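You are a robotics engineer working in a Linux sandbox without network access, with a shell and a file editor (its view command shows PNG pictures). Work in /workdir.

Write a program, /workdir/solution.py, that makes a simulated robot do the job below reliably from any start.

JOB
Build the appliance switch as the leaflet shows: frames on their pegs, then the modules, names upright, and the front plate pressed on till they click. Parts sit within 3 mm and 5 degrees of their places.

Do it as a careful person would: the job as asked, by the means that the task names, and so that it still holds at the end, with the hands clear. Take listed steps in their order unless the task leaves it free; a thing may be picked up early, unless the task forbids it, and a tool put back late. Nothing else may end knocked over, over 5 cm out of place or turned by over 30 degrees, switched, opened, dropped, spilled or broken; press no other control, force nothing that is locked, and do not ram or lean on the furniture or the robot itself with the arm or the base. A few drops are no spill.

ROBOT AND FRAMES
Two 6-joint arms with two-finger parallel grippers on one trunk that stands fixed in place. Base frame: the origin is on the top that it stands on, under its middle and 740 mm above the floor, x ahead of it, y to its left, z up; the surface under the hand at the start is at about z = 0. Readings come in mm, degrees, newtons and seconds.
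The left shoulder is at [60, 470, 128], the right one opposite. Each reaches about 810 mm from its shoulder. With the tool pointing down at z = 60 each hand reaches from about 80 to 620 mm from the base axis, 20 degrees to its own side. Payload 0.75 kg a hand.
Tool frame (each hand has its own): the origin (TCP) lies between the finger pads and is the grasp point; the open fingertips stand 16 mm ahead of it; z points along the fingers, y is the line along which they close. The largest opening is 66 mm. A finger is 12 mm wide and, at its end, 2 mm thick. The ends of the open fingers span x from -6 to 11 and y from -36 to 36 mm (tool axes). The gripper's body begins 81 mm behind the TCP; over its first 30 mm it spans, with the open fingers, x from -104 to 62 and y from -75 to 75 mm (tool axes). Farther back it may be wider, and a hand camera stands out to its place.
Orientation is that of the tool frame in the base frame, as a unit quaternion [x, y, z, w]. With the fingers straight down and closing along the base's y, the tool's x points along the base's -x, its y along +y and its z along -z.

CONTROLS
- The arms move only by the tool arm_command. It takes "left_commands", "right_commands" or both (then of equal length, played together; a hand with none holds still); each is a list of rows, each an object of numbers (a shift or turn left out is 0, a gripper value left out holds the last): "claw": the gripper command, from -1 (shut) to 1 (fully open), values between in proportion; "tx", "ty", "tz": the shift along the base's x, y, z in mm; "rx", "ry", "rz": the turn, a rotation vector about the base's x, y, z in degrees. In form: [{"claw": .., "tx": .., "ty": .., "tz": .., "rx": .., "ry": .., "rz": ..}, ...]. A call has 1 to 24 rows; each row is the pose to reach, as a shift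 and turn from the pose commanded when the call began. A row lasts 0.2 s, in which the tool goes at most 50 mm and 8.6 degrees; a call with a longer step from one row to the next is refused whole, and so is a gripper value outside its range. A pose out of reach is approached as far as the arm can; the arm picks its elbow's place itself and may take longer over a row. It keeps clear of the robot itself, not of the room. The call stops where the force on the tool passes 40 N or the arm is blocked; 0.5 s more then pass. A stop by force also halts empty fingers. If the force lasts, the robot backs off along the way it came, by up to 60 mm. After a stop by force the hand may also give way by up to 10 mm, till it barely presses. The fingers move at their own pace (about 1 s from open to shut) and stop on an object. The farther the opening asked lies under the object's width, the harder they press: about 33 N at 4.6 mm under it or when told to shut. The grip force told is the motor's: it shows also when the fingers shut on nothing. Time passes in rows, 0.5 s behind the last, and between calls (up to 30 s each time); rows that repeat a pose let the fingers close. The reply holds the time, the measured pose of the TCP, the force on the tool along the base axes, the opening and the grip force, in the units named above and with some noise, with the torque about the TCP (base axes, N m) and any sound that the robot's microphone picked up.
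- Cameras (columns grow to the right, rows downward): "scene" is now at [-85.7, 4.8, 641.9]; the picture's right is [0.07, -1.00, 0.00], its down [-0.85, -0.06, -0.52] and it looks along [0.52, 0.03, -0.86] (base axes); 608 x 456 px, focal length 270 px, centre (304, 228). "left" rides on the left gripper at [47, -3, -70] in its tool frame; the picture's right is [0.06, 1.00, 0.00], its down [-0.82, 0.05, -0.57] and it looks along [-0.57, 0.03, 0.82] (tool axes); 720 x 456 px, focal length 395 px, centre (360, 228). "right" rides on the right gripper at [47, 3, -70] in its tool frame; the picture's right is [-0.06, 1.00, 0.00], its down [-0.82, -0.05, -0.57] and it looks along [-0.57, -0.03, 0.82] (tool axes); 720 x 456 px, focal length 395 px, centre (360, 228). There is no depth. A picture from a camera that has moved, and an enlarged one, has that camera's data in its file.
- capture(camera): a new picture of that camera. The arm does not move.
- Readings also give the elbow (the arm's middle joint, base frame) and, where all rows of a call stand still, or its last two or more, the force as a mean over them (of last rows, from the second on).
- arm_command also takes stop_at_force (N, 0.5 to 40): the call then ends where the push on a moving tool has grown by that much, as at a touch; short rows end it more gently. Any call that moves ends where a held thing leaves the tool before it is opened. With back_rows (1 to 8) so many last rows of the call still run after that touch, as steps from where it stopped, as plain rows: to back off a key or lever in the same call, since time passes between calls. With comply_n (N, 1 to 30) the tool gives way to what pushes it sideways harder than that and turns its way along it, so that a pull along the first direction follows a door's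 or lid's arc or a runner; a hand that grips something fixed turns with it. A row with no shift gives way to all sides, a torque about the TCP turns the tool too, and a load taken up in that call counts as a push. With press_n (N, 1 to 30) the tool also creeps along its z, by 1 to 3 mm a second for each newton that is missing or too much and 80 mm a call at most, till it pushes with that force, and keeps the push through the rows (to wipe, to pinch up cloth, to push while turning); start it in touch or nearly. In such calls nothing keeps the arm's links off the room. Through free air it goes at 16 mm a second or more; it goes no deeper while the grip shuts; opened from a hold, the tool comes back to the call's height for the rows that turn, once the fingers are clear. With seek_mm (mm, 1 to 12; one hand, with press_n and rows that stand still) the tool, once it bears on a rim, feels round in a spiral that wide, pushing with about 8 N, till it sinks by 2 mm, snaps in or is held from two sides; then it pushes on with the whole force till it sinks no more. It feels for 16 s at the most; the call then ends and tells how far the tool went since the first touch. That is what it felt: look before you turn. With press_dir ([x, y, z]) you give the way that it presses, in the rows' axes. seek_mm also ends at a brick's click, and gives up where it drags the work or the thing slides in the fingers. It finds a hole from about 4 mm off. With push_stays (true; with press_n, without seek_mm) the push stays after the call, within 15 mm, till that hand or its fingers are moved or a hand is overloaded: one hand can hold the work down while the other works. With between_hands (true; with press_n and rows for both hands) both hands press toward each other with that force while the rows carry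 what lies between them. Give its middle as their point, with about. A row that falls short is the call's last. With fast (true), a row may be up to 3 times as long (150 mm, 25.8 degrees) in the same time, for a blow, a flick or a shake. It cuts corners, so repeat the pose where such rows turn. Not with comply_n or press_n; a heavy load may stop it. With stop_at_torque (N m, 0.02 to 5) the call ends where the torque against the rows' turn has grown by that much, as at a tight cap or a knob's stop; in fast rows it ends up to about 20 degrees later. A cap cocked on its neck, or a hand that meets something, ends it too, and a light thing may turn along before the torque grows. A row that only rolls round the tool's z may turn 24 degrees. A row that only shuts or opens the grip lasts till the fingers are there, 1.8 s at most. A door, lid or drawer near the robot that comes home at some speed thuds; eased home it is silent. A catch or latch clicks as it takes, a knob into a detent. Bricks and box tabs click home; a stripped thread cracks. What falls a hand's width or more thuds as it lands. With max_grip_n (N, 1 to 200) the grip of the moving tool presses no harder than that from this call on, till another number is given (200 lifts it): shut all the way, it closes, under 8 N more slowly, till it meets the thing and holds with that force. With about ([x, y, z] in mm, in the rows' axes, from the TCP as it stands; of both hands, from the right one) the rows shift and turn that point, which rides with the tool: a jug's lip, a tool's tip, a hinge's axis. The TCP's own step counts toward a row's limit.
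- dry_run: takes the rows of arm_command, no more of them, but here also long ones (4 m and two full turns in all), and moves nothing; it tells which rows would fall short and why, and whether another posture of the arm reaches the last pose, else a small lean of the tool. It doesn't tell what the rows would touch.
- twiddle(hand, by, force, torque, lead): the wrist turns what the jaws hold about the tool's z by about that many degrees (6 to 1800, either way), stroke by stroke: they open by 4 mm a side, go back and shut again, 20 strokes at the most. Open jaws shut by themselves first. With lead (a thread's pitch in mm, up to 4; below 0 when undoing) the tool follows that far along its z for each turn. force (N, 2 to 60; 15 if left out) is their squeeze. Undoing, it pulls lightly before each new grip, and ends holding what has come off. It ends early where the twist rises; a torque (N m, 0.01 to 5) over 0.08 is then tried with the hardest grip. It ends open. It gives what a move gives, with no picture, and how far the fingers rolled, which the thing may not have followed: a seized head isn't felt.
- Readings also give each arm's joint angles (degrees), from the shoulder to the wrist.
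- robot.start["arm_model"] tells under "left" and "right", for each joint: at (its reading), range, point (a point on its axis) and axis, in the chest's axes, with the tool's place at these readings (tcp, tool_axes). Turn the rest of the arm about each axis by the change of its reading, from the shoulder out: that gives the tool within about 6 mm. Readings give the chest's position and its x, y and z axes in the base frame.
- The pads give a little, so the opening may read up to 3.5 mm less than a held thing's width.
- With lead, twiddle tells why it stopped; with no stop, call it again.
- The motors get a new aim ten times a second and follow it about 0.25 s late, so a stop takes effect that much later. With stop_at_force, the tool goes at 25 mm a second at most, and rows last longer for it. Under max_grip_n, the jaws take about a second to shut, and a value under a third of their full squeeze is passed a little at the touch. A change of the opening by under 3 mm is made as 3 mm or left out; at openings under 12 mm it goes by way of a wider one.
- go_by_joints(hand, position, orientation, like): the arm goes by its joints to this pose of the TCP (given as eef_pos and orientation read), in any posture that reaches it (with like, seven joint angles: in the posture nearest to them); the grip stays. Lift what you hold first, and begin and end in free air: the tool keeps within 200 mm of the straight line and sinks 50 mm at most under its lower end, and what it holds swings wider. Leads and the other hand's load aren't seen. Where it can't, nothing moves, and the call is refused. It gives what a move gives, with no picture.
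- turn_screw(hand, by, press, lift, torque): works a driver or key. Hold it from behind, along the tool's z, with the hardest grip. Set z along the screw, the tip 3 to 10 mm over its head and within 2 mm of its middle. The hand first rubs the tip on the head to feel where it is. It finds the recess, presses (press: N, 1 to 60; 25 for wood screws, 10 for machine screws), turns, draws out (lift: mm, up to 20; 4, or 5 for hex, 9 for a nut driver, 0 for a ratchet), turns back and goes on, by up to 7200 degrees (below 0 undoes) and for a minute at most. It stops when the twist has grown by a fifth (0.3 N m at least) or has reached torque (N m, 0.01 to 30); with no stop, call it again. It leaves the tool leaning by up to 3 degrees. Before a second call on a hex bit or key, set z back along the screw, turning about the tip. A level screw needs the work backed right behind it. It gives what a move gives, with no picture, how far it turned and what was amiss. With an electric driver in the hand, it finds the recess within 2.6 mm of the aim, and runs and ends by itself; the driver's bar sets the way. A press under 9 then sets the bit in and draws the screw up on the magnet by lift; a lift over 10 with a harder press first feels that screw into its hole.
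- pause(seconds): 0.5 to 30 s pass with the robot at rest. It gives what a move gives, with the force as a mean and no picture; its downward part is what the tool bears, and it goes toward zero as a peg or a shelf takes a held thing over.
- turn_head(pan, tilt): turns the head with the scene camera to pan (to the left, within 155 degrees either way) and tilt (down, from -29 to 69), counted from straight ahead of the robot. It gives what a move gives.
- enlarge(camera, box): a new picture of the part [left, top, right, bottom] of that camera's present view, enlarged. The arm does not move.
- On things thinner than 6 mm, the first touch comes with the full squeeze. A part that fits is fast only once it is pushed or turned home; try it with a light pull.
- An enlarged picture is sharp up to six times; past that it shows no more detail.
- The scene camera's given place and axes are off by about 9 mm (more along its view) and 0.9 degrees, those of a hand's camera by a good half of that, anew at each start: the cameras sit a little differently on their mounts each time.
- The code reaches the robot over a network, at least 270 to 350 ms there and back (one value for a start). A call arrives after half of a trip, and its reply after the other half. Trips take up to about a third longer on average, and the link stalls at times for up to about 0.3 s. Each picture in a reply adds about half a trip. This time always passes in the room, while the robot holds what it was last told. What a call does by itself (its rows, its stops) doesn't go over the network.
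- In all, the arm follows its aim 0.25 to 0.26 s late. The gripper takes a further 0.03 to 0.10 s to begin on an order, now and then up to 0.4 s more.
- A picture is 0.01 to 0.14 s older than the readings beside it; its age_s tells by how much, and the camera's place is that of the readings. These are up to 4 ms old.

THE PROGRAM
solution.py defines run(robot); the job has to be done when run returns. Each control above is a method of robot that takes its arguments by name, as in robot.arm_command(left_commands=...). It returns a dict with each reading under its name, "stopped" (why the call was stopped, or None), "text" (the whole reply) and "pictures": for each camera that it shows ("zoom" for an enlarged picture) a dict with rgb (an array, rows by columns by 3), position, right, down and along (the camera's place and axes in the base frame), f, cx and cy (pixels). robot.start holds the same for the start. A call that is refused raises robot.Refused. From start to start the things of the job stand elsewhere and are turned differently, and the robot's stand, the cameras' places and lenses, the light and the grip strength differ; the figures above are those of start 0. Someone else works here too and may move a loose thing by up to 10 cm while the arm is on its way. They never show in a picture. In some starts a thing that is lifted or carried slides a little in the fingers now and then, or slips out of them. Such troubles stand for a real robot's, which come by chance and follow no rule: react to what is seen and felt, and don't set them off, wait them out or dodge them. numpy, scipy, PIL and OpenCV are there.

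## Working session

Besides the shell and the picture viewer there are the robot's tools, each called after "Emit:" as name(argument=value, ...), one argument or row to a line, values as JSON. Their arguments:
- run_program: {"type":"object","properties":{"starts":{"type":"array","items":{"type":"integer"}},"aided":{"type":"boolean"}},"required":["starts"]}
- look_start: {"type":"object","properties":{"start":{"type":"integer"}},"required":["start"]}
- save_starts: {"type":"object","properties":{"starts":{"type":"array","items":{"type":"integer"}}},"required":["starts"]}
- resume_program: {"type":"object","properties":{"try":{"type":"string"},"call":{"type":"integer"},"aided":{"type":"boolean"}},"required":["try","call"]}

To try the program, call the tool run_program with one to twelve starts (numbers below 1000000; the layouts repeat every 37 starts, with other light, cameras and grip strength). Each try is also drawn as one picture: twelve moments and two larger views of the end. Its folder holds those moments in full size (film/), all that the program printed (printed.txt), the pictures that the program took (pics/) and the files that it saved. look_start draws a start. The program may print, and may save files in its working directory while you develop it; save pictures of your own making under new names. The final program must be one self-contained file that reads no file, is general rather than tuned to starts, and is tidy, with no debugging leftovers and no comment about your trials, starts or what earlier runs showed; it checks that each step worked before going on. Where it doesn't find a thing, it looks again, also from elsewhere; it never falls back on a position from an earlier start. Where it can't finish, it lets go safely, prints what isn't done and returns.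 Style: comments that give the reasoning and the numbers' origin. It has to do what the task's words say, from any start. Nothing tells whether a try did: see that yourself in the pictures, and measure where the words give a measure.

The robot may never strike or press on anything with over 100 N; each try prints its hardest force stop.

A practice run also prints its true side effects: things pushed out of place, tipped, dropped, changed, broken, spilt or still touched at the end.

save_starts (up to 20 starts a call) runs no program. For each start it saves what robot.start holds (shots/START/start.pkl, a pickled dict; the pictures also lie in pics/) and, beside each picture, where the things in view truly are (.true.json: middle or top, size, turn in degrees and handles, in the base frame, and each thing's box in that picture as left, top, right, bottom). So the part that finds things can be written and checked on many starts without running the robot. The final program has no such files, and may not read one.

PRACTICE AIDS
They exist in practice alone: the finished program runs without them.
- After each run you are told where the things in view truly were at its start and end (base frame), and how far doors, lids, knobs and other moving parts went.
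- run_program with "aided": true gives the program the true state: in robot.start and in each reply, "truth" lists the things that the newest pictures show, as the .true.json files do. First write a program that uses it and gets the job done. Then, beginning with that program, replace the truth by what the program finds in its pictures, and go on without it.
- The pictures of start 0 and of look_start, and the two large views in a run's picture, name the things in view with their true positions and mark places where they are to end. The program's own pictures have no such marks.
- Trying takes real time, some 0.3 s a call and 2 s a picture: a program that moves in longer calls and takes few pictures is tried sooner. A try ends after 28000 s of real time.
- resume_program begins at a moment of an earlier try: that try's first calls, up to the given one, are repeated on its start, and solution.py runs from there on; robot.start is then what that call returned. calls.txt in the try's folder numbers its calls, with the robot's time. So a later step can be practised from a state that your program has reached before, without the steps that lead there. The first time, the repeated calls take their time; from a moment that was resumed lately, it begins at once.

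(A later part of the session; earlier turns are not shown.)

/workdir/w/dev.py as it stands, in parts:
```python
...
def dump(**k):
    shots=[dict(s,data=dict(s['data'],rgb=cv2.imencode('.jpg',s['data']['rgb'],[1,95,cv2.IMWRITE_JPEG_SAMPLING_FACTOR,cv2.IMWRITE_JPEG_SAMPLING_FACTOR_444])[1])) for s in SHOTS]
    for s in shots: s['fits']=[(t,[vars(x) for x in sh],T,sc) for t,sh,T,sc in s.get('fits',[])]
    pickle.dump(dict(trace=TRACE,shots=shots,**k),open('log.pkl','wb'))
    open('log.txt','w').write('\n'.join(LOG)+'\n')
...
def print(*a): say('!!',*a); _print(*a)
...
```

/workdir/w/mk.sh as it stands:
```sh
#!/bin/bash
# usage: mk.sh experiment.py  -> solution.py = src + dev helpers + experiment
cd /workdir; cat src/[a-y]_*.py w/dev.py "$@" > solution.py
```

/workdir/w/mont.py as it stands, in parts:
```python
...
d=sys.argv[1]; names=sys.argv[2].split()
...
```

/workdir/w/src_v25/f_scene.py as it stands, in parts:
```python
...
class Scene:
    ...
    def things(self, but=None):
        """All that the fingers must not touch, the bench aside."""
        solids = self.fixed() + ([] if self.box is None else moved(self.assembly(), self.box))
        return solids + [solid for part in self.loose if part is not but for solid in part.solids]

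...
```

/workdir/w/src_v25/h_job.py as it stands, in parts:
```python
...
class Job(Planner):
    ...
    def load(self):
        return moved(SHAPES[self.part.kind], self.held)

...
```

```bash
cd /workdir; uniq -c runs/043_start145/printed.txt | head -20; tail -30 runs/043_start145/calls.txt | cut -c1-260; ls runs/043_start145/pics | tail -6; cat src/e_motion.py
```

```text
      8 fuse 1: there is no clear way for the left arm
      8 fuse 2: there is no clear way for the left arm
      8 fuse 3: there is no clear way for the left arm
      8 fuse 4: there is no clear way for the left arm
      8 fuse 1: there is no clear way for the left arm
      8 fuse 2: there is no clear way for the left arm
      8 fuse 3: there is no clear way for the left arm
      8 fuse 4: there is no clear way for the left arm
      8 fuse 1: there is no clear way for the left arm
      8 fuse 2: there is no clear way for the left arm
      8 fuse 3: there is no clear way for the left arm
     16 fuse 4: there is no clear way for the left arm
      1 Not done: fuse 1, fuse 2, fuse 3, fuse 4, front plate
369 702.5 s arm_command
370 704.4 s arm_command
371 706.2 s arm_command
372 708.0 s arm_command
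373 709.8 s arm_command
374 711.7 s arm_command
375 713.5 s arm_command
376 715.5 s arm_command
377 717.4 s arm_command
378 719.3 s arm_command
379 721.2 s arm_command
380 723.0 s arm_command
381 724.9 s arm_command
382 726.8 s arm_command
383 728.7 s arm_command
384 730.5 s arm_command
385 732.4 s arm_command
386 734.3 s arm_command
387 736.2 s arm_command
388 738.1 s arm_command
389 740.0 s arm_command
390 741.9 s arm_command
391 743.7 s arm_command
392 745.6 s arm_command
393 747.5 s arm_command
394 749.4 s arm_command
395 751.3 s arm_command
396 753.2 s arm_command
397 755.1 s arm_command
398 757.1 s arm_command
320_right.json
320_right.png
327_left.json
327_left.png
338_left.json
338_left.png


# ---------------------------------------------------------------------------------------------
# Moving. Two things stand between a command and the fingertips. Each joint rests anywhere within a
# band of friction round its aim, so every row leads each joint by that band in the way it turns.
# And each joint truly stands some degrees off its reading, which pictures of the box reveal.
# ---------------------------------------------------------------------------------------------

# Measured by stepping each joint to and fro: its spring (N m a degree) and half its band (degrees).
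SPRING = np.array([0.76, 4.5, 4.0, 0.5, 0.5, 0.18])
BAND = np.array([0.21, 0.2, 0.38, 0.08, 0.06, 0.22])
BAND_PER_PULL = np.array([0, 0.48, 0, 0, 0, 0])
SAG_PER_PULL = np.array([0, 1.3, 1.2, 0, 0, 0])
SCATTER = 0.13      # degrees by which any move misses its aim, anew each time
# The joints' ranges less a margin; the elbow is kept bent and the wrist off its straight line.
LOWEST = np.array([-100, -98, 24, -110, 14, -170])
HIGHEST = np.array([120, 66, 170, 110, 122, 170])


class Trouble(Exception):
    """A step did not work; the job looks round and goes on from what it sees."""


class Knock(Trouble):
    """A move was stopped by the force on the tool."""


class Arm:
    def __init__(self, robot, name):
        self.robot, self.name, self.side = robot, name, 1 if name == "right" else -1
        self.lead = np.zeros(6)             # how far each joint's aim is ahead of it, sag aside
        self.doubt = np.full(6, 0.1)        # the variance of that
        self.error = np.zeros(12)           # joint offsets, then how far each gives to gravity
        self.clicked = False                # whether a click was heard since this was last reset
        self.take(robot.start)
        self.shots = [(robot.start["pictures"][name], self.q)]
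        self.told_mount = inv(self.told) @ self.camera_told(self.shots[0][0])
        self.learn_camera()

    def learn_camera(self):
        """Colour cast and mount from the last pictures; their mean blurs all but the fingers."""
        frames = [data["rgb"] for data, _ in self.shots]
        colours = np.array([bench_colour(rgb) for rgb in frames])
        self.bench = np.median(colours / colours[:, 1:2], axis=0) * np.median(colours[:, 1])
        fits = [find_mount(self.side, dict(self.shots[0][0], rgb=rgb), self.opening)
                for rgb in [np.mean(frames, axis=0, dtype=np.float32)] + frames[1:]]
        self.mount = max(fits, key=lambda fit: fit[1])[0]

    @staticmethod
    def camera_told(data):
        axes = Rotation.from_matrix(np.c_[data["right"], data["down"], data["along"]])
        return pose(data["position"], axes.as_matrix())

    def take(self, reply):
        self.told = pose(reply[self.name + "_eef_pos"],
                         Rotation.from_quat(reply[self.name + "_orientation"]).as_matrix())
        self.q = joints_for(self.side, self.told, True)
        self.opening = reply[self.name + "_opening"]
        self.force = norm(reply[self.name + "_wrist_force"])
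        self.listen(reply)

    def listen(self, reply):
        if re.search(r"heard:.*(snap|click)", reply.get("text", "")):
            self.clicked = True

    def true_pose(self, q):
        return chain(self.side, q + self.deviation(q))[0]

    def deviation(self, q):
        return self.error[:6] + self.error[6:] * leverage(self.side, q)

    @property
    def T(self):
        """Where the tool truly is."""
        return self.true_pose(self.q)

    def reading_for(self, T):
        q = joints_for(self.side, T, True)
        return q - self.deviation(q - self.error[:6])

    def strain(self, T):
        """Infinite for a pose out of reach; else it grows as the wrist straightens or twists, and
        as the elbow straightens or folds the hand against the upper arm."""
        q = joints_for(self.side, T)
        if q is None or (q - self.error[:6] < LOWEST).any() or (q - self.error[:6] > HIGHEST).any():
            return np.inf
        elbow = max((55 - q[2]) / 10, (q[2] - 152) / 5, 0)
        return elbow ** 2 + (max(35 - q[4], 0) / 10) ** 2 + (q[3] / 50) ** 2

    def balls(self, T, hand):
        """The hand's balls at a pose, and some for the forearm."""
        elbow, wrist = chain(self.side, joints_for(self.side, T, True))[2][[2, 4]]
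        forearm = [np.r_[wrist + s * (elbow - wrist), 45] for s in (0.2, 0.4, 0.7, 1)]
        return np.vstack([np.c_[apply(T, hand[:, :3]), hand[:, 3]], forearm])

    def sag(self, q):
        return SAG_PER_PULL * leverage(self.side, q)

    def band(self, q):
        return BAND + BAND_PER_PULL * np.abs(leverage(self.side, q))

    def line(self, A, B, pace):
        """Poses on a straight line; the hand turns as the joints would, so within their ranges."""
        a, b = joints_for(self.side, A, True), joints_for(self.side, B, True)
        turn = np.abs(b - a)[[0, 3, 4, 5]].sum() / 2 + angle(A[:3, 2], B[:3, 2]) / 2
        turn = max(turn, abs(b[5] - a[5]) + abs(b[0] - a[0]))
        rows = int(np.ceil(max(norm((B - A)[:3, 3]) / pace, turn / 7, 0.01)))
        # The first and last rows are half as long, so that a held thing isn't jerked.
        shares = np.r_[np.arange(0.5, rows) / rows, 1] if rows > 1 else [1]
        return [pose((A + s * (B - A))[:3, 3], chain(self.side, a + s * (b - a))[0][:3, :3])
                for s in shares]

    def command(self, rows):
        try:
            reply = self.robot.arm_command(**{self.name + "_commands": rows})
        except self.robot.Refused as refusal:
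            raise Trouble("a move of the %s arm was refused: %s" % (self.name, refusal))
        self.take(reply)
        self.text = reply["text"]  #DEV
        return reply

    def play(self, aims):
        """Sends joint aims (readings plus leads) as rows, in as many calls as that takes."""
        origin = chain(self.side, self.q + self.lead - self.sag(self.q))[0]
        poses, last = [], origin
        for aim in aims:
            target = chain(self.side, aim - self.sag(aim))[0]
            step = gap(target, last)
            parts = int(max(norm(step[:3]) / 48, norm(step[3:]) / 8.3)) + 1
            poses += [nudge(last, step * (i + 1) / parts) for i in range(parts)]
            last = target
        for i in range(0, len(poses), 24):
            rows = [dict(zip(("tx", "ty", "tz", "rx", "ry", "rz"), map(float, gap(T, origin))))
                    for T in poses[i:i + 24]]
            origin = poses[i:i + 24][-1]
            before = self.q  #DEV
            reply = self.command(rows)
            TRACE.append((self.name, before, self.lead, np.array(aims), self.q, reply["text"]))  #DEV
            if reply["stopped"]:
                self.lead, self.doubt = self.sag(self.q), np.full(6, 0.3)
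                kind = Knock if "force" in reply["stopped"] else Trouble
                raise kind("the %s arm %s" % (self.name, reply["stopped"]))
        self.lead = aims[-1] - self.q

    def follow(self, poses, touching=False):
        before, rest, lead, aims = self.q, self.q, np.zeros(6), []
        for T in poses:
            q = self.reading_for(T)
            band, moving = self.band(q), np.abs(q - rest) > 0.04
            lead, rest = np.where(moving, np.sign(q - rest) * band, lead), np.where(moving, q, rest)
            aims.append(rest + lead)
        self.play(aims + aims[-1:] * 2)     # two rows more let the arm settle before it is read
        if not touching:
            # A joint that slid in free air stands at its band's edge. That corrects the estimate,
            # fully after a long move and only in part after a short one, which scatters as much.
            travel = np.abs(self.q - before)
            slid = (travel > 0.2) & (lead != 0)
            self.doubt += (0.02 * travel.max()) ** 2 + 0.03 ** 2
            gain = self.doubt / (self.doubt + SCATTER ** 2)
            self.lead += gain * (np.where(slid, lead, np.clip(self.lead, -band, band)) - self.lead)
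            self.doubt *= 1 - gain * slid

    def off(self, T):
        """How far the hand is from T: mm at the fingertips, with a degree counted as 1 mm."""
        here = self.T
        return max(norm(apply(T, TIP) - apply(here, TIP)), norm(gap(T, here)[3:]))

    def move(self, T, within=6.0, pace=30.0, tries=4, touching=False):
        """Goes straight to T, and again from the readings till it is near enough."""
        for _ in range(tries):
            if self.off(T) < within:
                return True
            self.follow(self.line(self.T, T, pace), touching)
        return self.off(T) < within

    def push(self, force, rest, rows=4):
        """Winds up each joint's spring from the readings `rest` so that the fingertips push with
        just this force (N). A command straight beyond the touch would push sideways as hard."""
        slopes = jacobian(self.side, rest + self.deviation(rest), apply(self.true_pose(rest), TIP))
        lead = np.degrees(slopes[:3].T @ force) / 1000 / SPRING
        lead += np.clip(lead, -self.band(rest), self.band(rest)) / 2
        start = self.q + self.lead
        self.play([start + s * (rest + lead - start)
                   for s in np.minimum(np.arange(1, rows + 3) / rows, 1)])

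    def open_to(self, width):
        before = self.q
        self.command([{"claw": float(np.clip(width / 33 - 1, -1, 1))}])
        self.lead = self.lead + before - self.q
        TRACE.append((self.name, before, self.lead, width, self.q, self.text))  #DEV

    def look(self):
        reply = self.robot.capture(camera=self.name)
        data = reply["pictures"][self.name]
        self.listen(reply)
        self.told = self.camera_told(data) @ inv(self.told_mount)
        self.q = joints_for(self.side, self.told, True)
        self.shots = self.shots[-5:] + [(data, self.q)]
        SHOTS.append(dict(error=self.error, name=self.name, data=data, q=self.q, opening=self.opening, T=self.T @ self.mount, mount=self.mount, bench=self.bench, call=len(TRACE), fits=[], truth=reply.get("truth")))  #DEV
        return self.picture(data, self.q)

    def picture(self, data, q):
        T = self.true_pose(q)
        return Picture(data, T @ self.mount, self.bench, moved(fingers(self.opening), T))

    def view(self, target, distance, R, up=10.0):
        """The tool's pose from which the camera sees a point `up` degrees above its axis."""
        ray = np.array([0, -np.sin(np.radians(up)), np.cos(np.radians(up))])
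        return pose(target - R @ apply(self.mount, distance * ray), R)


def calibrate(arms, sightings, box):
    """Fits the joints' errors so that all sightings (arm, readings, match, camera) show one box."""
    sigma = np.r_[1.5, 1, 1, 3, 3, 3, 0, 0.7, 0.7, 3, 3, 0]
    noise = np.diag([0.8, 0.8, 0.5, 0.25, 0.25, 0.2]) ** 2

    def misfit(x):
        for arm, error in zip(arms, x[3:].reshape(-1, 12)):
            arm.error = error * sigma
        T = pose((x[0], x[1], BOX_TOP), rot(Z * x[2]))
        off = [np.linalg.solve(np.linalg.cholesky(match.spread + noise),
                               gap(arm.true_pose(q) @ arm.mount @ inv(camera) @ match.T, T))
               for arm, q, match, camera in sightings]
        return np.r_[np.arcsinh(np.ravel(off) / 2) * 2, x[3:]]
    x = least_squares(misfit, np.r_[box[:2, 3], heading(box[:3, 0]), np.zeros(24)]).x
    misfit(x)   # leaves the best errors with the arms
    return pose((x[0], x[1], BOX_TOP), rot(Z * x[2]))
```

View /workdir/runs/043_start145/film.png

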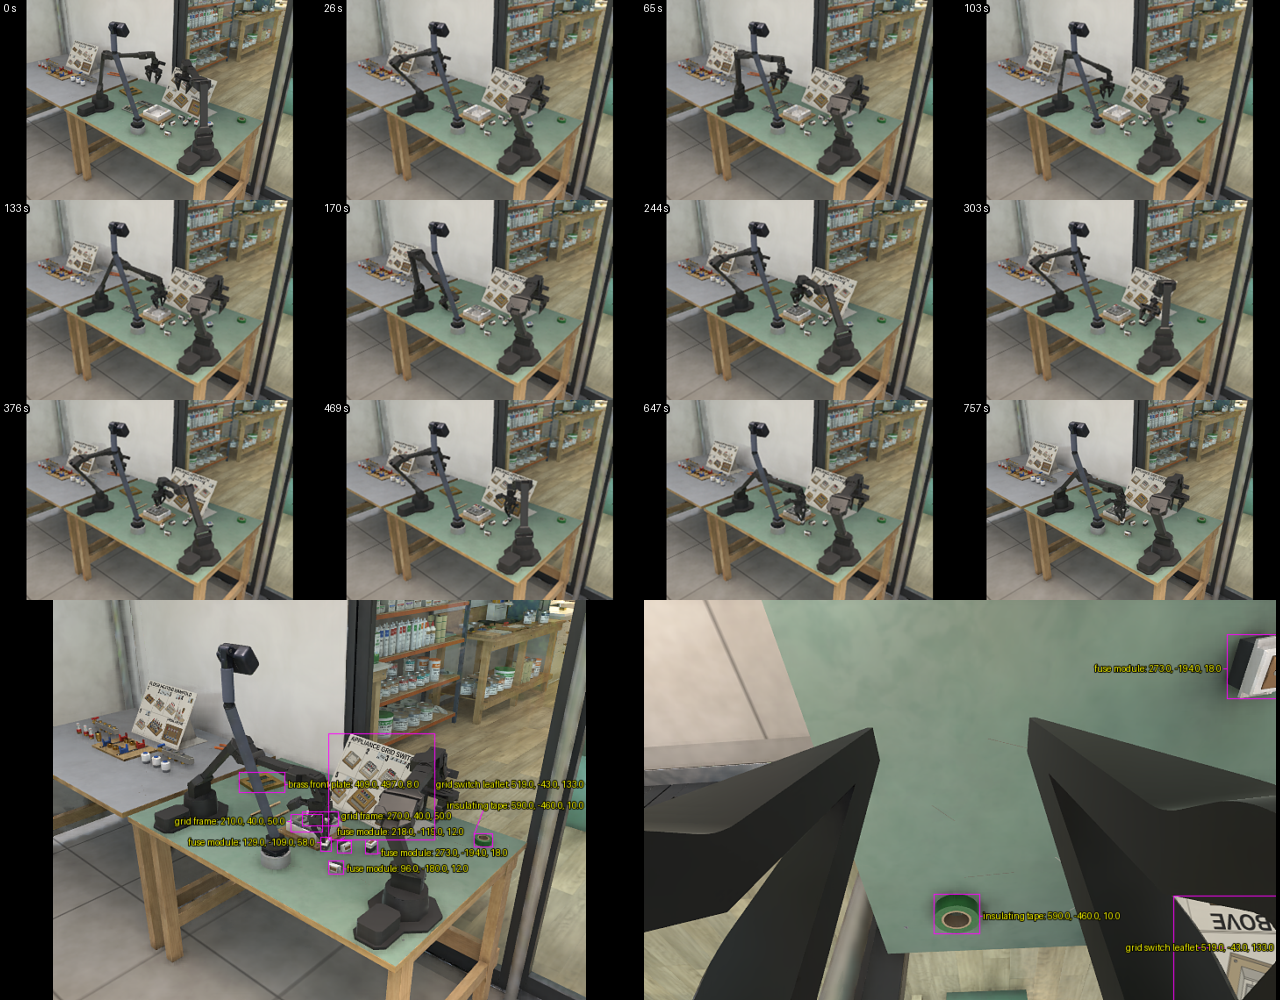

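```bash
cd /workdir; cat w/dev.py; cat w/mont.py w/callof.py; cat src/d_arm.py; ls runs/043_start135/pics | grep png | tr '\n' ' ' | cut -c1-900; grep -n -i "stop\|force" runs/043_start135/calls.txt | head
```

```text
import pickle
np.set_printoptions(precision=1,suppress=True,linewidth=200,legacy='1.25')
TRACE=[];SHOTS=[];IDS=[];LOG=[]
def dump(**k):
    shots=[dict(s,data=dict(s['data'],rgb=cv2.imencode('.jpg',s['data']['rgb'],[1,95,cv2.IMWRITE_JPEG_SAMPLING_FACTOR,cv2.IMWRITE_JPEG_SAMPLING_FACTOR_444])[1])) for s in SHOTS]
    for s in shots: s['fits']=[(t,[vars(x) for x in sh],T,sc) for t,sh,T,sc in s.get('fits',[])]
    pickle.dump(dict(trace=TRACE,shots=shots,**k),open('log.pkl','wb'))
    open('log.txt','w').write('\n'.join(LOG)+'\n')
def note(tag,shape,m):
    if SHOTS: SHOTS[-1]['fits'].append((tag,list(shape),m.T,m.score))
def say(*a): LOG.append(' '.join(map(str,a))+('  #%d'%(len(SHOTS)-1) if str(a[0]).startswith('   ') else ''))
_print=print
def print(*a): say('!!',*a); _print(*a)
def status(a,tag,ref):
    t=TRACE[-1][-1].split('\n'); f=[l for l in t if l.startswith(a.name+'_wrist_force')]
    g=gap(a.T,ref); g[:3]=apply(a.T,TIP)-apply(ref,TIP)
    LOG.append('     %s %s F%s o%s c%d %s'%(tag,g,f[-1].split(':')[1],a.opening,len(TRACE),[l for l in t if l.startswith('heard')] or ''))
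def resumed(robot):
    if robot.start.get("t",0)>30:
        r=robot.arm_command(left_commands=[{"claw":1}],right_commands=[{"claw":1}])
        r=dict(r); r["pictures"]={n:robot.capture(camera=n)["pictures"][n] for n in("left","right")}
        robot.start=r
STOP=None
def sabotage(job,slot,goal): pass
import sys,glob,cv2,numpy as np
d=sys.argv[1]; names=sys.argv[2].split()
ims=[]
for n in names:
    f=glob.glob('/workdir/runs/%s/pics/%03d_*.png'%(d,int(n)))[0]
    im=cv2.resize(cv2.imread(f),(600,380))
    cv2.putText(im,f.split('/')[-1][:-4],(5,25),0,0.9,(0,255,255),2); ims.append(im)
while len(ims)%3: ims.append(np.zeros_like(ims[0]))
cv2.imwrite('/workdir/w/a.png',np.vstack([np.hstack(ims[i:i+3]) for i in range(0,len(ims),3)]))
import sys,glob
d='/workdir/runs/'+sys.argv[1]
pics=sorted(int(p.split('/')[-1].split('_')[0]) for p in glob.glob(d+'/pics/*.png') if not p.split('/')[-1].startswith('000'))
caps=[l.split() for l in open(d+'/calls.txt') if 'capture' in l]
print(len(pics),len(caps))
for n in sys.argv[2:]: print(n,caps[pics.index(int(n))])


# ---------------------------------------------------------------------------------------------
# The arms' geometry, from robot.start["arm_model"]: shoulder, 306 mm upper arm, 300 mm forearm and
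# a wrist whose three axes meet 199.7 mm behind the TCP. The left arm mirrors the right.
# ---------------------------------------------------------------------------------------------

LINKS = np.array([[0, 0, 0], [59.5, 0, 300], [0, 0, 200], [0, 0, 100], [0, 0, 104.7], [0, 0, 95]])
UPPER, CROOK, FORE, HAND_LENGTH = hypot(59.5, 300), atan2(59.5, 300), 300.0, 199.7
DOWN = np.diag([-1.0, 1.0, -1.0])
TIP = np.array([4.0, 0.0, 16.0])    # midway between the fingertips, in the tool's axes


def shoulder(side):
    return np.array([60.0, -470.0 * side, 128.0])


def chain(side, q):
    """The tool's pose, and each joint's axis and a point on it; side is 1 for the right arm."""
    p, R, axes, points = shoulder(side), np.eye(3), [], []
    for value, axis, link in zip(q, (Z * side, Y, Y, Z * side, Y, Z * side), LINKS):
        axes.append(R @ axis)
        points.append(p)
        R = R @ rot(axis * value)
        p = p + R @ link
    return pose(p, R), np.array(axes), np.array(points)


def joints_for(side, T, nearest=False):
    """The elbow-up joint angles for a tool pose; out of reach, None or else the nearest."""
    x, y, z = (T[:3, 3] - HAND_LENGTH * T[:3, 2] - shoulder(side)).tolist()
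    cosine = (x * x + y * y + z * z - UPPER ** 2 - FORE ** 2) / (2 * UPPER * FORE)
    if abs(cosine) > 1 and not nearest:
        return None
    bend = acos(min(max(cosine, -1), 1))
    lift = atan2(hypot(x, y), z) - CROOK - atan2(FORE * sin(bend), UPPER + FORE * cos(bend))
    waist, elbow = atan2(y, x), bend + CROOK
    c, s, C, S = cos(waist), sin(waist), cos(lift + elbow), sin(lift + elbow)
    M = (np.array([[c * C, s * C, -S], [-s, c, 0], [c * S, s * S, C]]) @ T[:3, :3]).tolist()
    return np.degrees([side * waist, lift, elbow, side * atan2(M[1][2], M[0][2]),
                       atan2(hypot(M[0][2], M[1][2]), M[2][2]), side * atan2(M[2][1], -M[2][0])])


def jacobian(side, q, point):
    """How a point of the hand shifts (mm) and the hand turns for a degree of each joint."""
    _, axes, points = chain(side, q)
    return np.vstack([np.radians(np.cross(axes, point - points)).T, axes.T])


def leverage(side, q):
    """Gravity's pull on each joint, as metres of lever times the share of the mass beyond it."""
    T, axes, points = chain(side, q)
    masses = ((T[:3, 3] - 110 * T[:3, 2], 1.0, 6), (points[3], 0.8, 3), (points[2], 0.7, 2))
    pull = np.zeros(6)
    for place, mass, joints in masses:
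        pull[:joints] += mass * (np.cross(place - points, -Z) * axes).sum(1)[:joints] / 1000
    return pull


def attitude(yaw, lean=0.0):
    """Fingers down, turned by yaw; a positive lean makes the camera look more steeply down."""
    return rot(Z * yaw) @ DOWN @ rot(Y * lean)


def nominal_mount(side):
    """The camera's pose in the tool's axes as the robot tells it."""
    return pose((47.3, 3.0 * side, -69.9), rot(Z * 3.44 * side) @ rot(Y * -35.08) @ rot(Z * 90))


# The hand as balls (x, y, z, radius), measured from side views: the rail, the camera on its stalk,
# the housing opposite and the wrist. The radii hold a margin of about 6 mm.
HAND = np.array([(x, y, -87, 23) for x in (-20, 18) for y in (-62, -31, 0, 31, 62)]
                + [(54, 0, -85, 19), (35, 0, -88, 15), (-50, 0, -125, 24)]
                + [(x, y, z, 27) for x, z in ((-97, -115), (-78, -123)) for y in (-10, 10)]
                + [(0, 0, z, 44) for z in (-125, -160, -200)], float)


def load_balls(solids):
    """Corners and the edges' middles, as balls without a radius."""
    points = [np.vstack([solid.corners, solid.corners[solid.edges].mean(1)]) for solid in solids]
    return np.pad(np.vstack([np.zeros((0, 3))] + points), ((0, 0), (0, 1)))


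def hand_balls(opening, load=()):
    back = np.array([0, 4, 9, 15, 23, 33, 45, 60, 76.0])
    front, rear = 8.87 + 0.21 * back + 0.15 * np.maximum(back - 45, 0), -0.93 - 0.36 * back
    near, far = opening / 2 + 0.1 * back, opening / 2 + 2.07 + np.minimum(0.41 * back, 25)
    balls = [np.c_[x, s * y, 16 - back, back / 20] for s in BOTH for y in (near, far)
             for x in (front, (front + rear) / 2, rear)]
    return np.vstack([HAND, load_balls(load)] + balls)


def clearance(balls, solids):
    """The least gap between balls and any of the solids, 60 mm at the most."""
    gaps = [60.0]
    low, high = balls[:, :3].min(0) - 100, balls[:, :3].max(0) + 100
    for solid in solids:
        if norm(solid.centre - np.clip(solid.centre, low, high)) < solid.radius:
            outside = (solid.normals @ balls[:, :3].T - solid.offsets[:, None]).max(0)
            gaps.append((outside - balls[:, 3]).min())
    return min(gaps)


def room_at(point, solids):
    return clearance(np.r_[point, 0][None], solids)
000_left.png 000_right.png 000_scene.png 004_left.png 006_left.png 009_left.png 011_left.png 016_right.png 019_right.png 022_right.png 026_right.png 028_right.png 031_right.png 033_right.png 038_left.png 040_left.png 043_left.png 045_left.png 048_left.png 050_left.png 053_left.png 055_left.png 059_left.png 067_left.png 071_left.png 076_left.png 094_left.png 099_left.png 111_left.png 116_right.png 118_right.png 121_right.png 123_right.png 128_left.png 130_left.png 132_left.png 134_left.png 137_left.png 139_left.png 141_left.png 144_left.png 155_left.png 159_left.png 162_left.png 177_left.png 181_right.png 185_right.png 189_right.png 200_right.png 206_right.png 224_left.png 231_right.png 238_right.png 244_right.png 252_right.png 256_right.png 261_right.png 285_right.png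 291_left.png 310_left.png 315_right.png 323_right.png 328_right.png 332_right.png 357_right.png 360_right.png 366_right.p
```

```bash
cd /workdir; python3 w/mont.py 043_start135 "094 099 111 116 128 130 132 134 155"; sed -n '90,116p' runs/043_start135/calls.txt | tr '\n' ';'; for n in 094 099 111; do python3 -c "
import json;d=json.load(open('/workdir/runs/043_start135/pics/${n}_left.json'));print({k:d[k] for k in d if k in ('position','along')})"; done
```

```text
90 191.4 s arm_command;91 196.1 s arm_command;92 196.4 s capture;93 200.3 s arm_command;94 200.6 s capture;95 203.0 s arm_command;96 203.4 s capture;97 205.6 s arm_command;98 206.0 s capture;99 208.2 s arm_command;100 213.8 s arm_command;101 215.1 s arm_command;102 215.4 s capture;103 218.0 s arm_command;104 218.4 s capture;105 220.6 s arm_command;106 220.9 s capture;107 225.0 s arm_command;108 225.3 s capture;109 228.7 s arm_command;110 229.1 s capture;111 231.3 s arm_command;112 231.7 s capture;113 234.1 s arm_command;114 234.4 s capture;115 247.9 s arm_command;116 248.3 s capture;{'position': [322.0, -8.7, 182.6], 'along': [-0.0212, 0.5643, -0.8253]}
{'position': [143.8, 316.6, 131.6], 'along': [0.2161, -0.5531, -0.8046]}
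{'position': [173.9, 236.9, 136.6], 'along': [-0.1445, 0.5337, -0.8333]}
```

View /workdir/w/a.png

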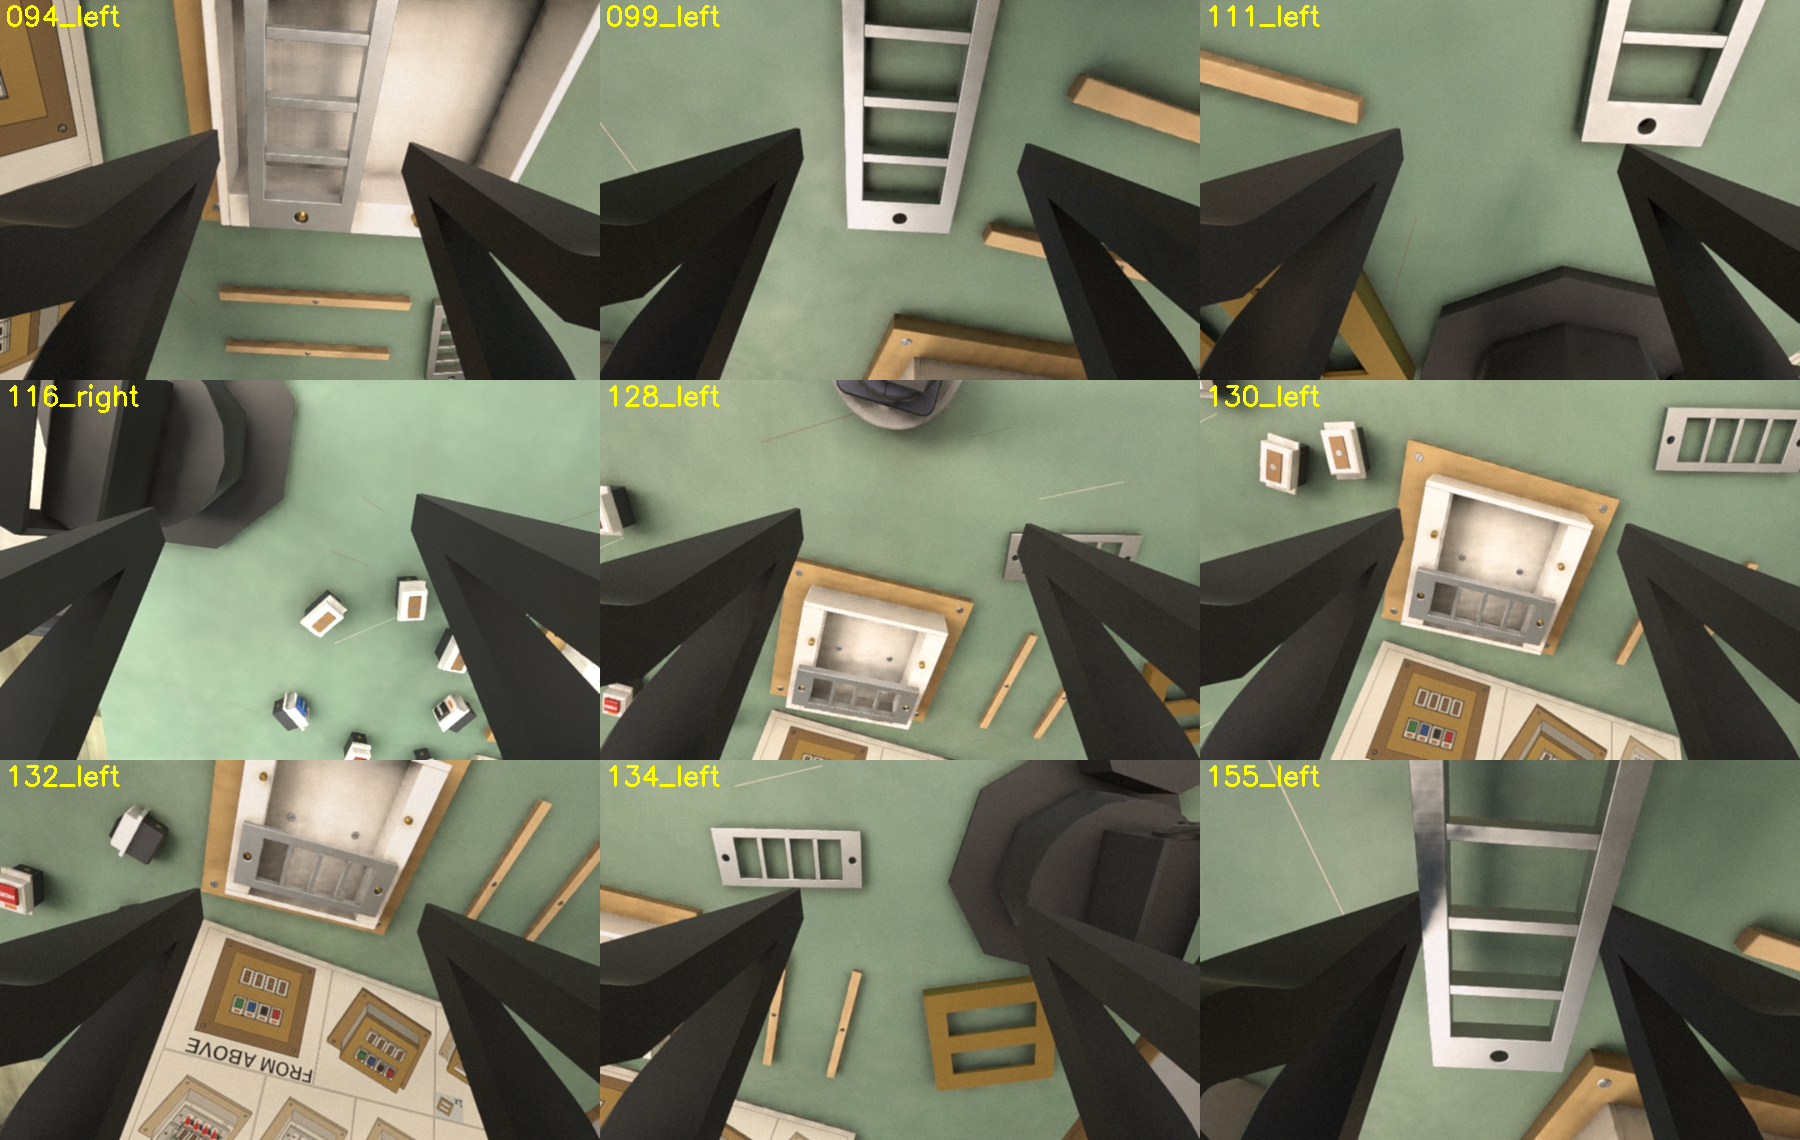

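```bash
cd /workdir; python3 w/callof.py 043_start135 94 99 111; sed -n '70,90p' runs/043_start135/calls.txt | tr '\n' ';'; ls runs/043_start135 runs/043_start135/film; cat runs/043_start135/pics/099_left.json; echo; cat runs/043_start135/pics/111_left.json
```

```text
111 111
94 ['74', '153.2', 's', 'capture']
99 ['78', '162.5', 's', 'capture']
111 ['88', '182.9', 's', 'capture']
70 148.2 s arm_command;71 149.4 s arm_command;72 151.5 s arm_command;73 152.9 s arm_command;74 153.2 s capture;75 155.0 s arm_command;76 160.7 s arm_command;77 162.2 s arm_command;78 162.5 s capture;79 164.6 s arm_command;80 166.1 s arm_command;81 168.3 s arm_command;82 170.4 s arm_command;83 171.4 s arm_command;84 173.4 s arm_command;85 174.9 s arm_command;86 180.8 s arm_command;87 182.6 s arm_command;88 182.9 s capture;89 189.0 s arm_command;90 191.4 s arm_command;runs/043_start135:
calls.txt
film
film.png
pics
printed.txt
solution.py

runs/043_start135/film:
00_0s.png
01_39s.png
02_104s.png
03_151s.png
04_214s.png
05_351s.png
06_487s.png
07_743s.png
08_873s.png
09_1022s.png
10_1264s.png
11_1443s.png
{"position": [143.8, 316.6, 131.6], "right": [0.9485, 0.3145, 0.0385], "down": [0.2317, -0.7715, 0.5926], "along": [0.2161, -0.5531, -0.8046], "f": 395.2, "cx": 360.0, "cy": 228.0, "age_s": 0.017}
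{"position": [173.9, 236.9, 136.6], "right": [-0.9494, -0.312, -0.0352], "down": [-0.2787, 0.7861, 0.5518], "along": [-0.1445, 0.5337, -0.8333], "f": 395.2, "cx": 360.0, "cy": 228.0, "age_s": 0.028}
```

```bash
cd /workdir; cat > w/x_noway.py <<'EOF'
_travel=Scene.travel
class Quit(Exception): pass
def travel(self,arm,T,load=(),within=4.0,opening=None):
    try: return _travel(self,arm,T,load,within,opening)
    except Trouble as t:
        if "no clear way" in str(t):
            pickle.dump(dict(name=arm.name,A=arm.T,T=T,q=arm.q,error=arm.error,opening=arm.opening,load=[vars(s) for s in load],things=[vars(s) for s in self.things()],box=self.box,leaflet=self.leaflet,held=self.held,part=self.part and self.part.T),open('noway.pkl','wb'))
            raise Quit()
        raise
Scene.travel=travel
_run=run
def run(robot):
    try: _run(robot)
    except Quit: print("quit")
EOF
bash w/mk.sh w/x_noway.py; python3 w/mont.py 043_start145 "320 327 338"; cat runs/043_start145/pics/327_left.json; echo; cat runs/043_start145/pics/338_left.json
```

```text
{"position": [152.7, -122.8, 167.7], "right": [-0.864, -0.5031, 0.0203], "down": [-0.4214, 0.7445, 0.518], "along": [-0.2757, 0.4389, -0.8552], "f": 395.2, "cx": 360.0, "cy": 228.0, "age_s": 0.016}
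{"position": [155.6, -128.2, 145.9], "right": [-0.8635, -0.5038, 0.0244], "down": [-0.4229, 0.7495, 0.5093], "along": [-0.2749, 0.4295, -0.8603], "f": 395.2, "cx": 360.0, "cy": 228.0, "age_s": 0.045}
```

View /workdir/w/a.png

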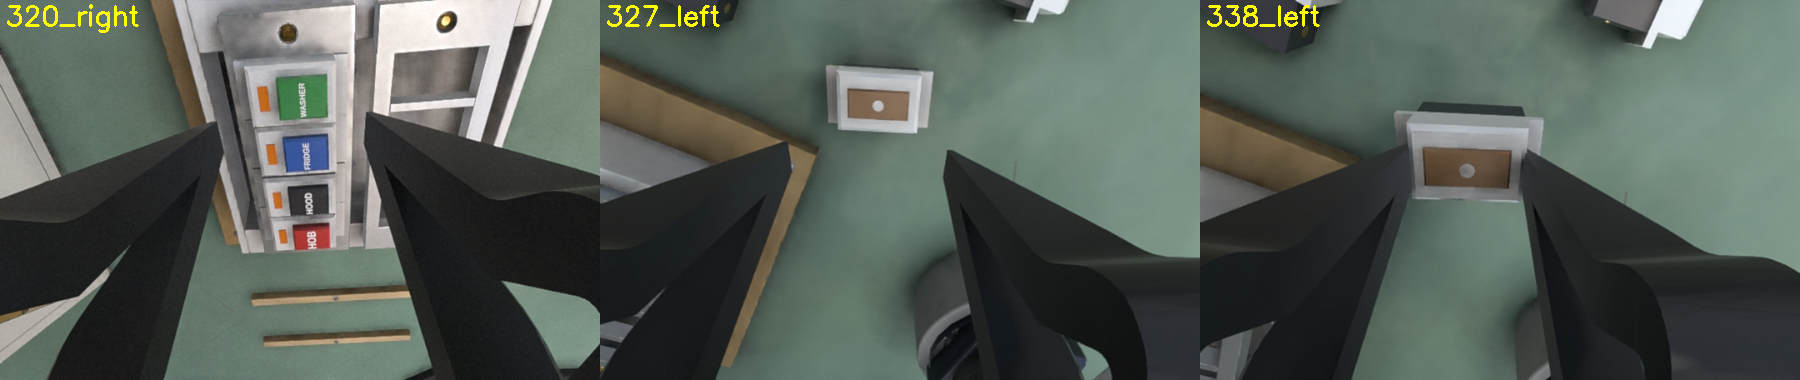

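Emit:
run_program(
  starts=[145],
)

```text
start 145: the program ran to its end; ended at 574 s after 299 calls; force stops 0; side effects: gs fuse0 is still touched; picture: runs/044_start145/film.png
truly, at the start (base frame, mm): grid frame middle [164.0, 248.0, 11.0], turned -87.0 degrees; grid frame middle [325.0, 233.0, 9.0], turned -88.0 degrees; red switch module middle [318.0, -253.0, 20.0], turned -68.0 degrees; fuse module middle [129.0, -104.0, 18.0], turned -67.0 degrees; black switch module middle [326.0, -119.0, 12.0], turned -3.0 degrees; fuse module middle [218.0, -119.0, 12.0], turned 84.0 degrees; blue switch module middle [367.0, -333.0, 20.0], turned -113.0 degrees; fuse module middle [273.0, -194.0, 18.0], turned -85.0 degrees; green switch module middle [346.0, -181.0, 20.0], turned -78.0 degrees; fuse module middle [96.0, -180.0, 12.0], turned 11.0 degrees; brass front plate middle [409.0, 497.0, 8.0], turned 168.0 degrees; grid switch leaflet middle [519.0, -43.0, 133.0], turned -97.0 degrees
truly, at the end (base frame, mm): grid frame middle [210.0, 40.0, 50.0], turned -90.0 degrees; grid frame middle [270.0, 39.0, 50.0], turned -90.0 degrees; fuse module middle [129.0, -104.0, 46.0], turned -67.0 degrees; fuse module middle [218.0, -119.0, 12.0], turned 84.0 degrees; fuse module middle [273.0, -194.0, 18.0], turned -85.0 degrees; fuse module middle [96.0, -180.0, 12.0], turned 11.0 degrees; brass front plate middle [409.0, 497.0, 8.0], turned 168.0 degrees; grid switch leaflet middle [519.0, -43.0, 133.0], turned -97.0 degrees; insulating tape middle [590.0, -460.0, 10.0], turned -90.0 degrees
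quit
```

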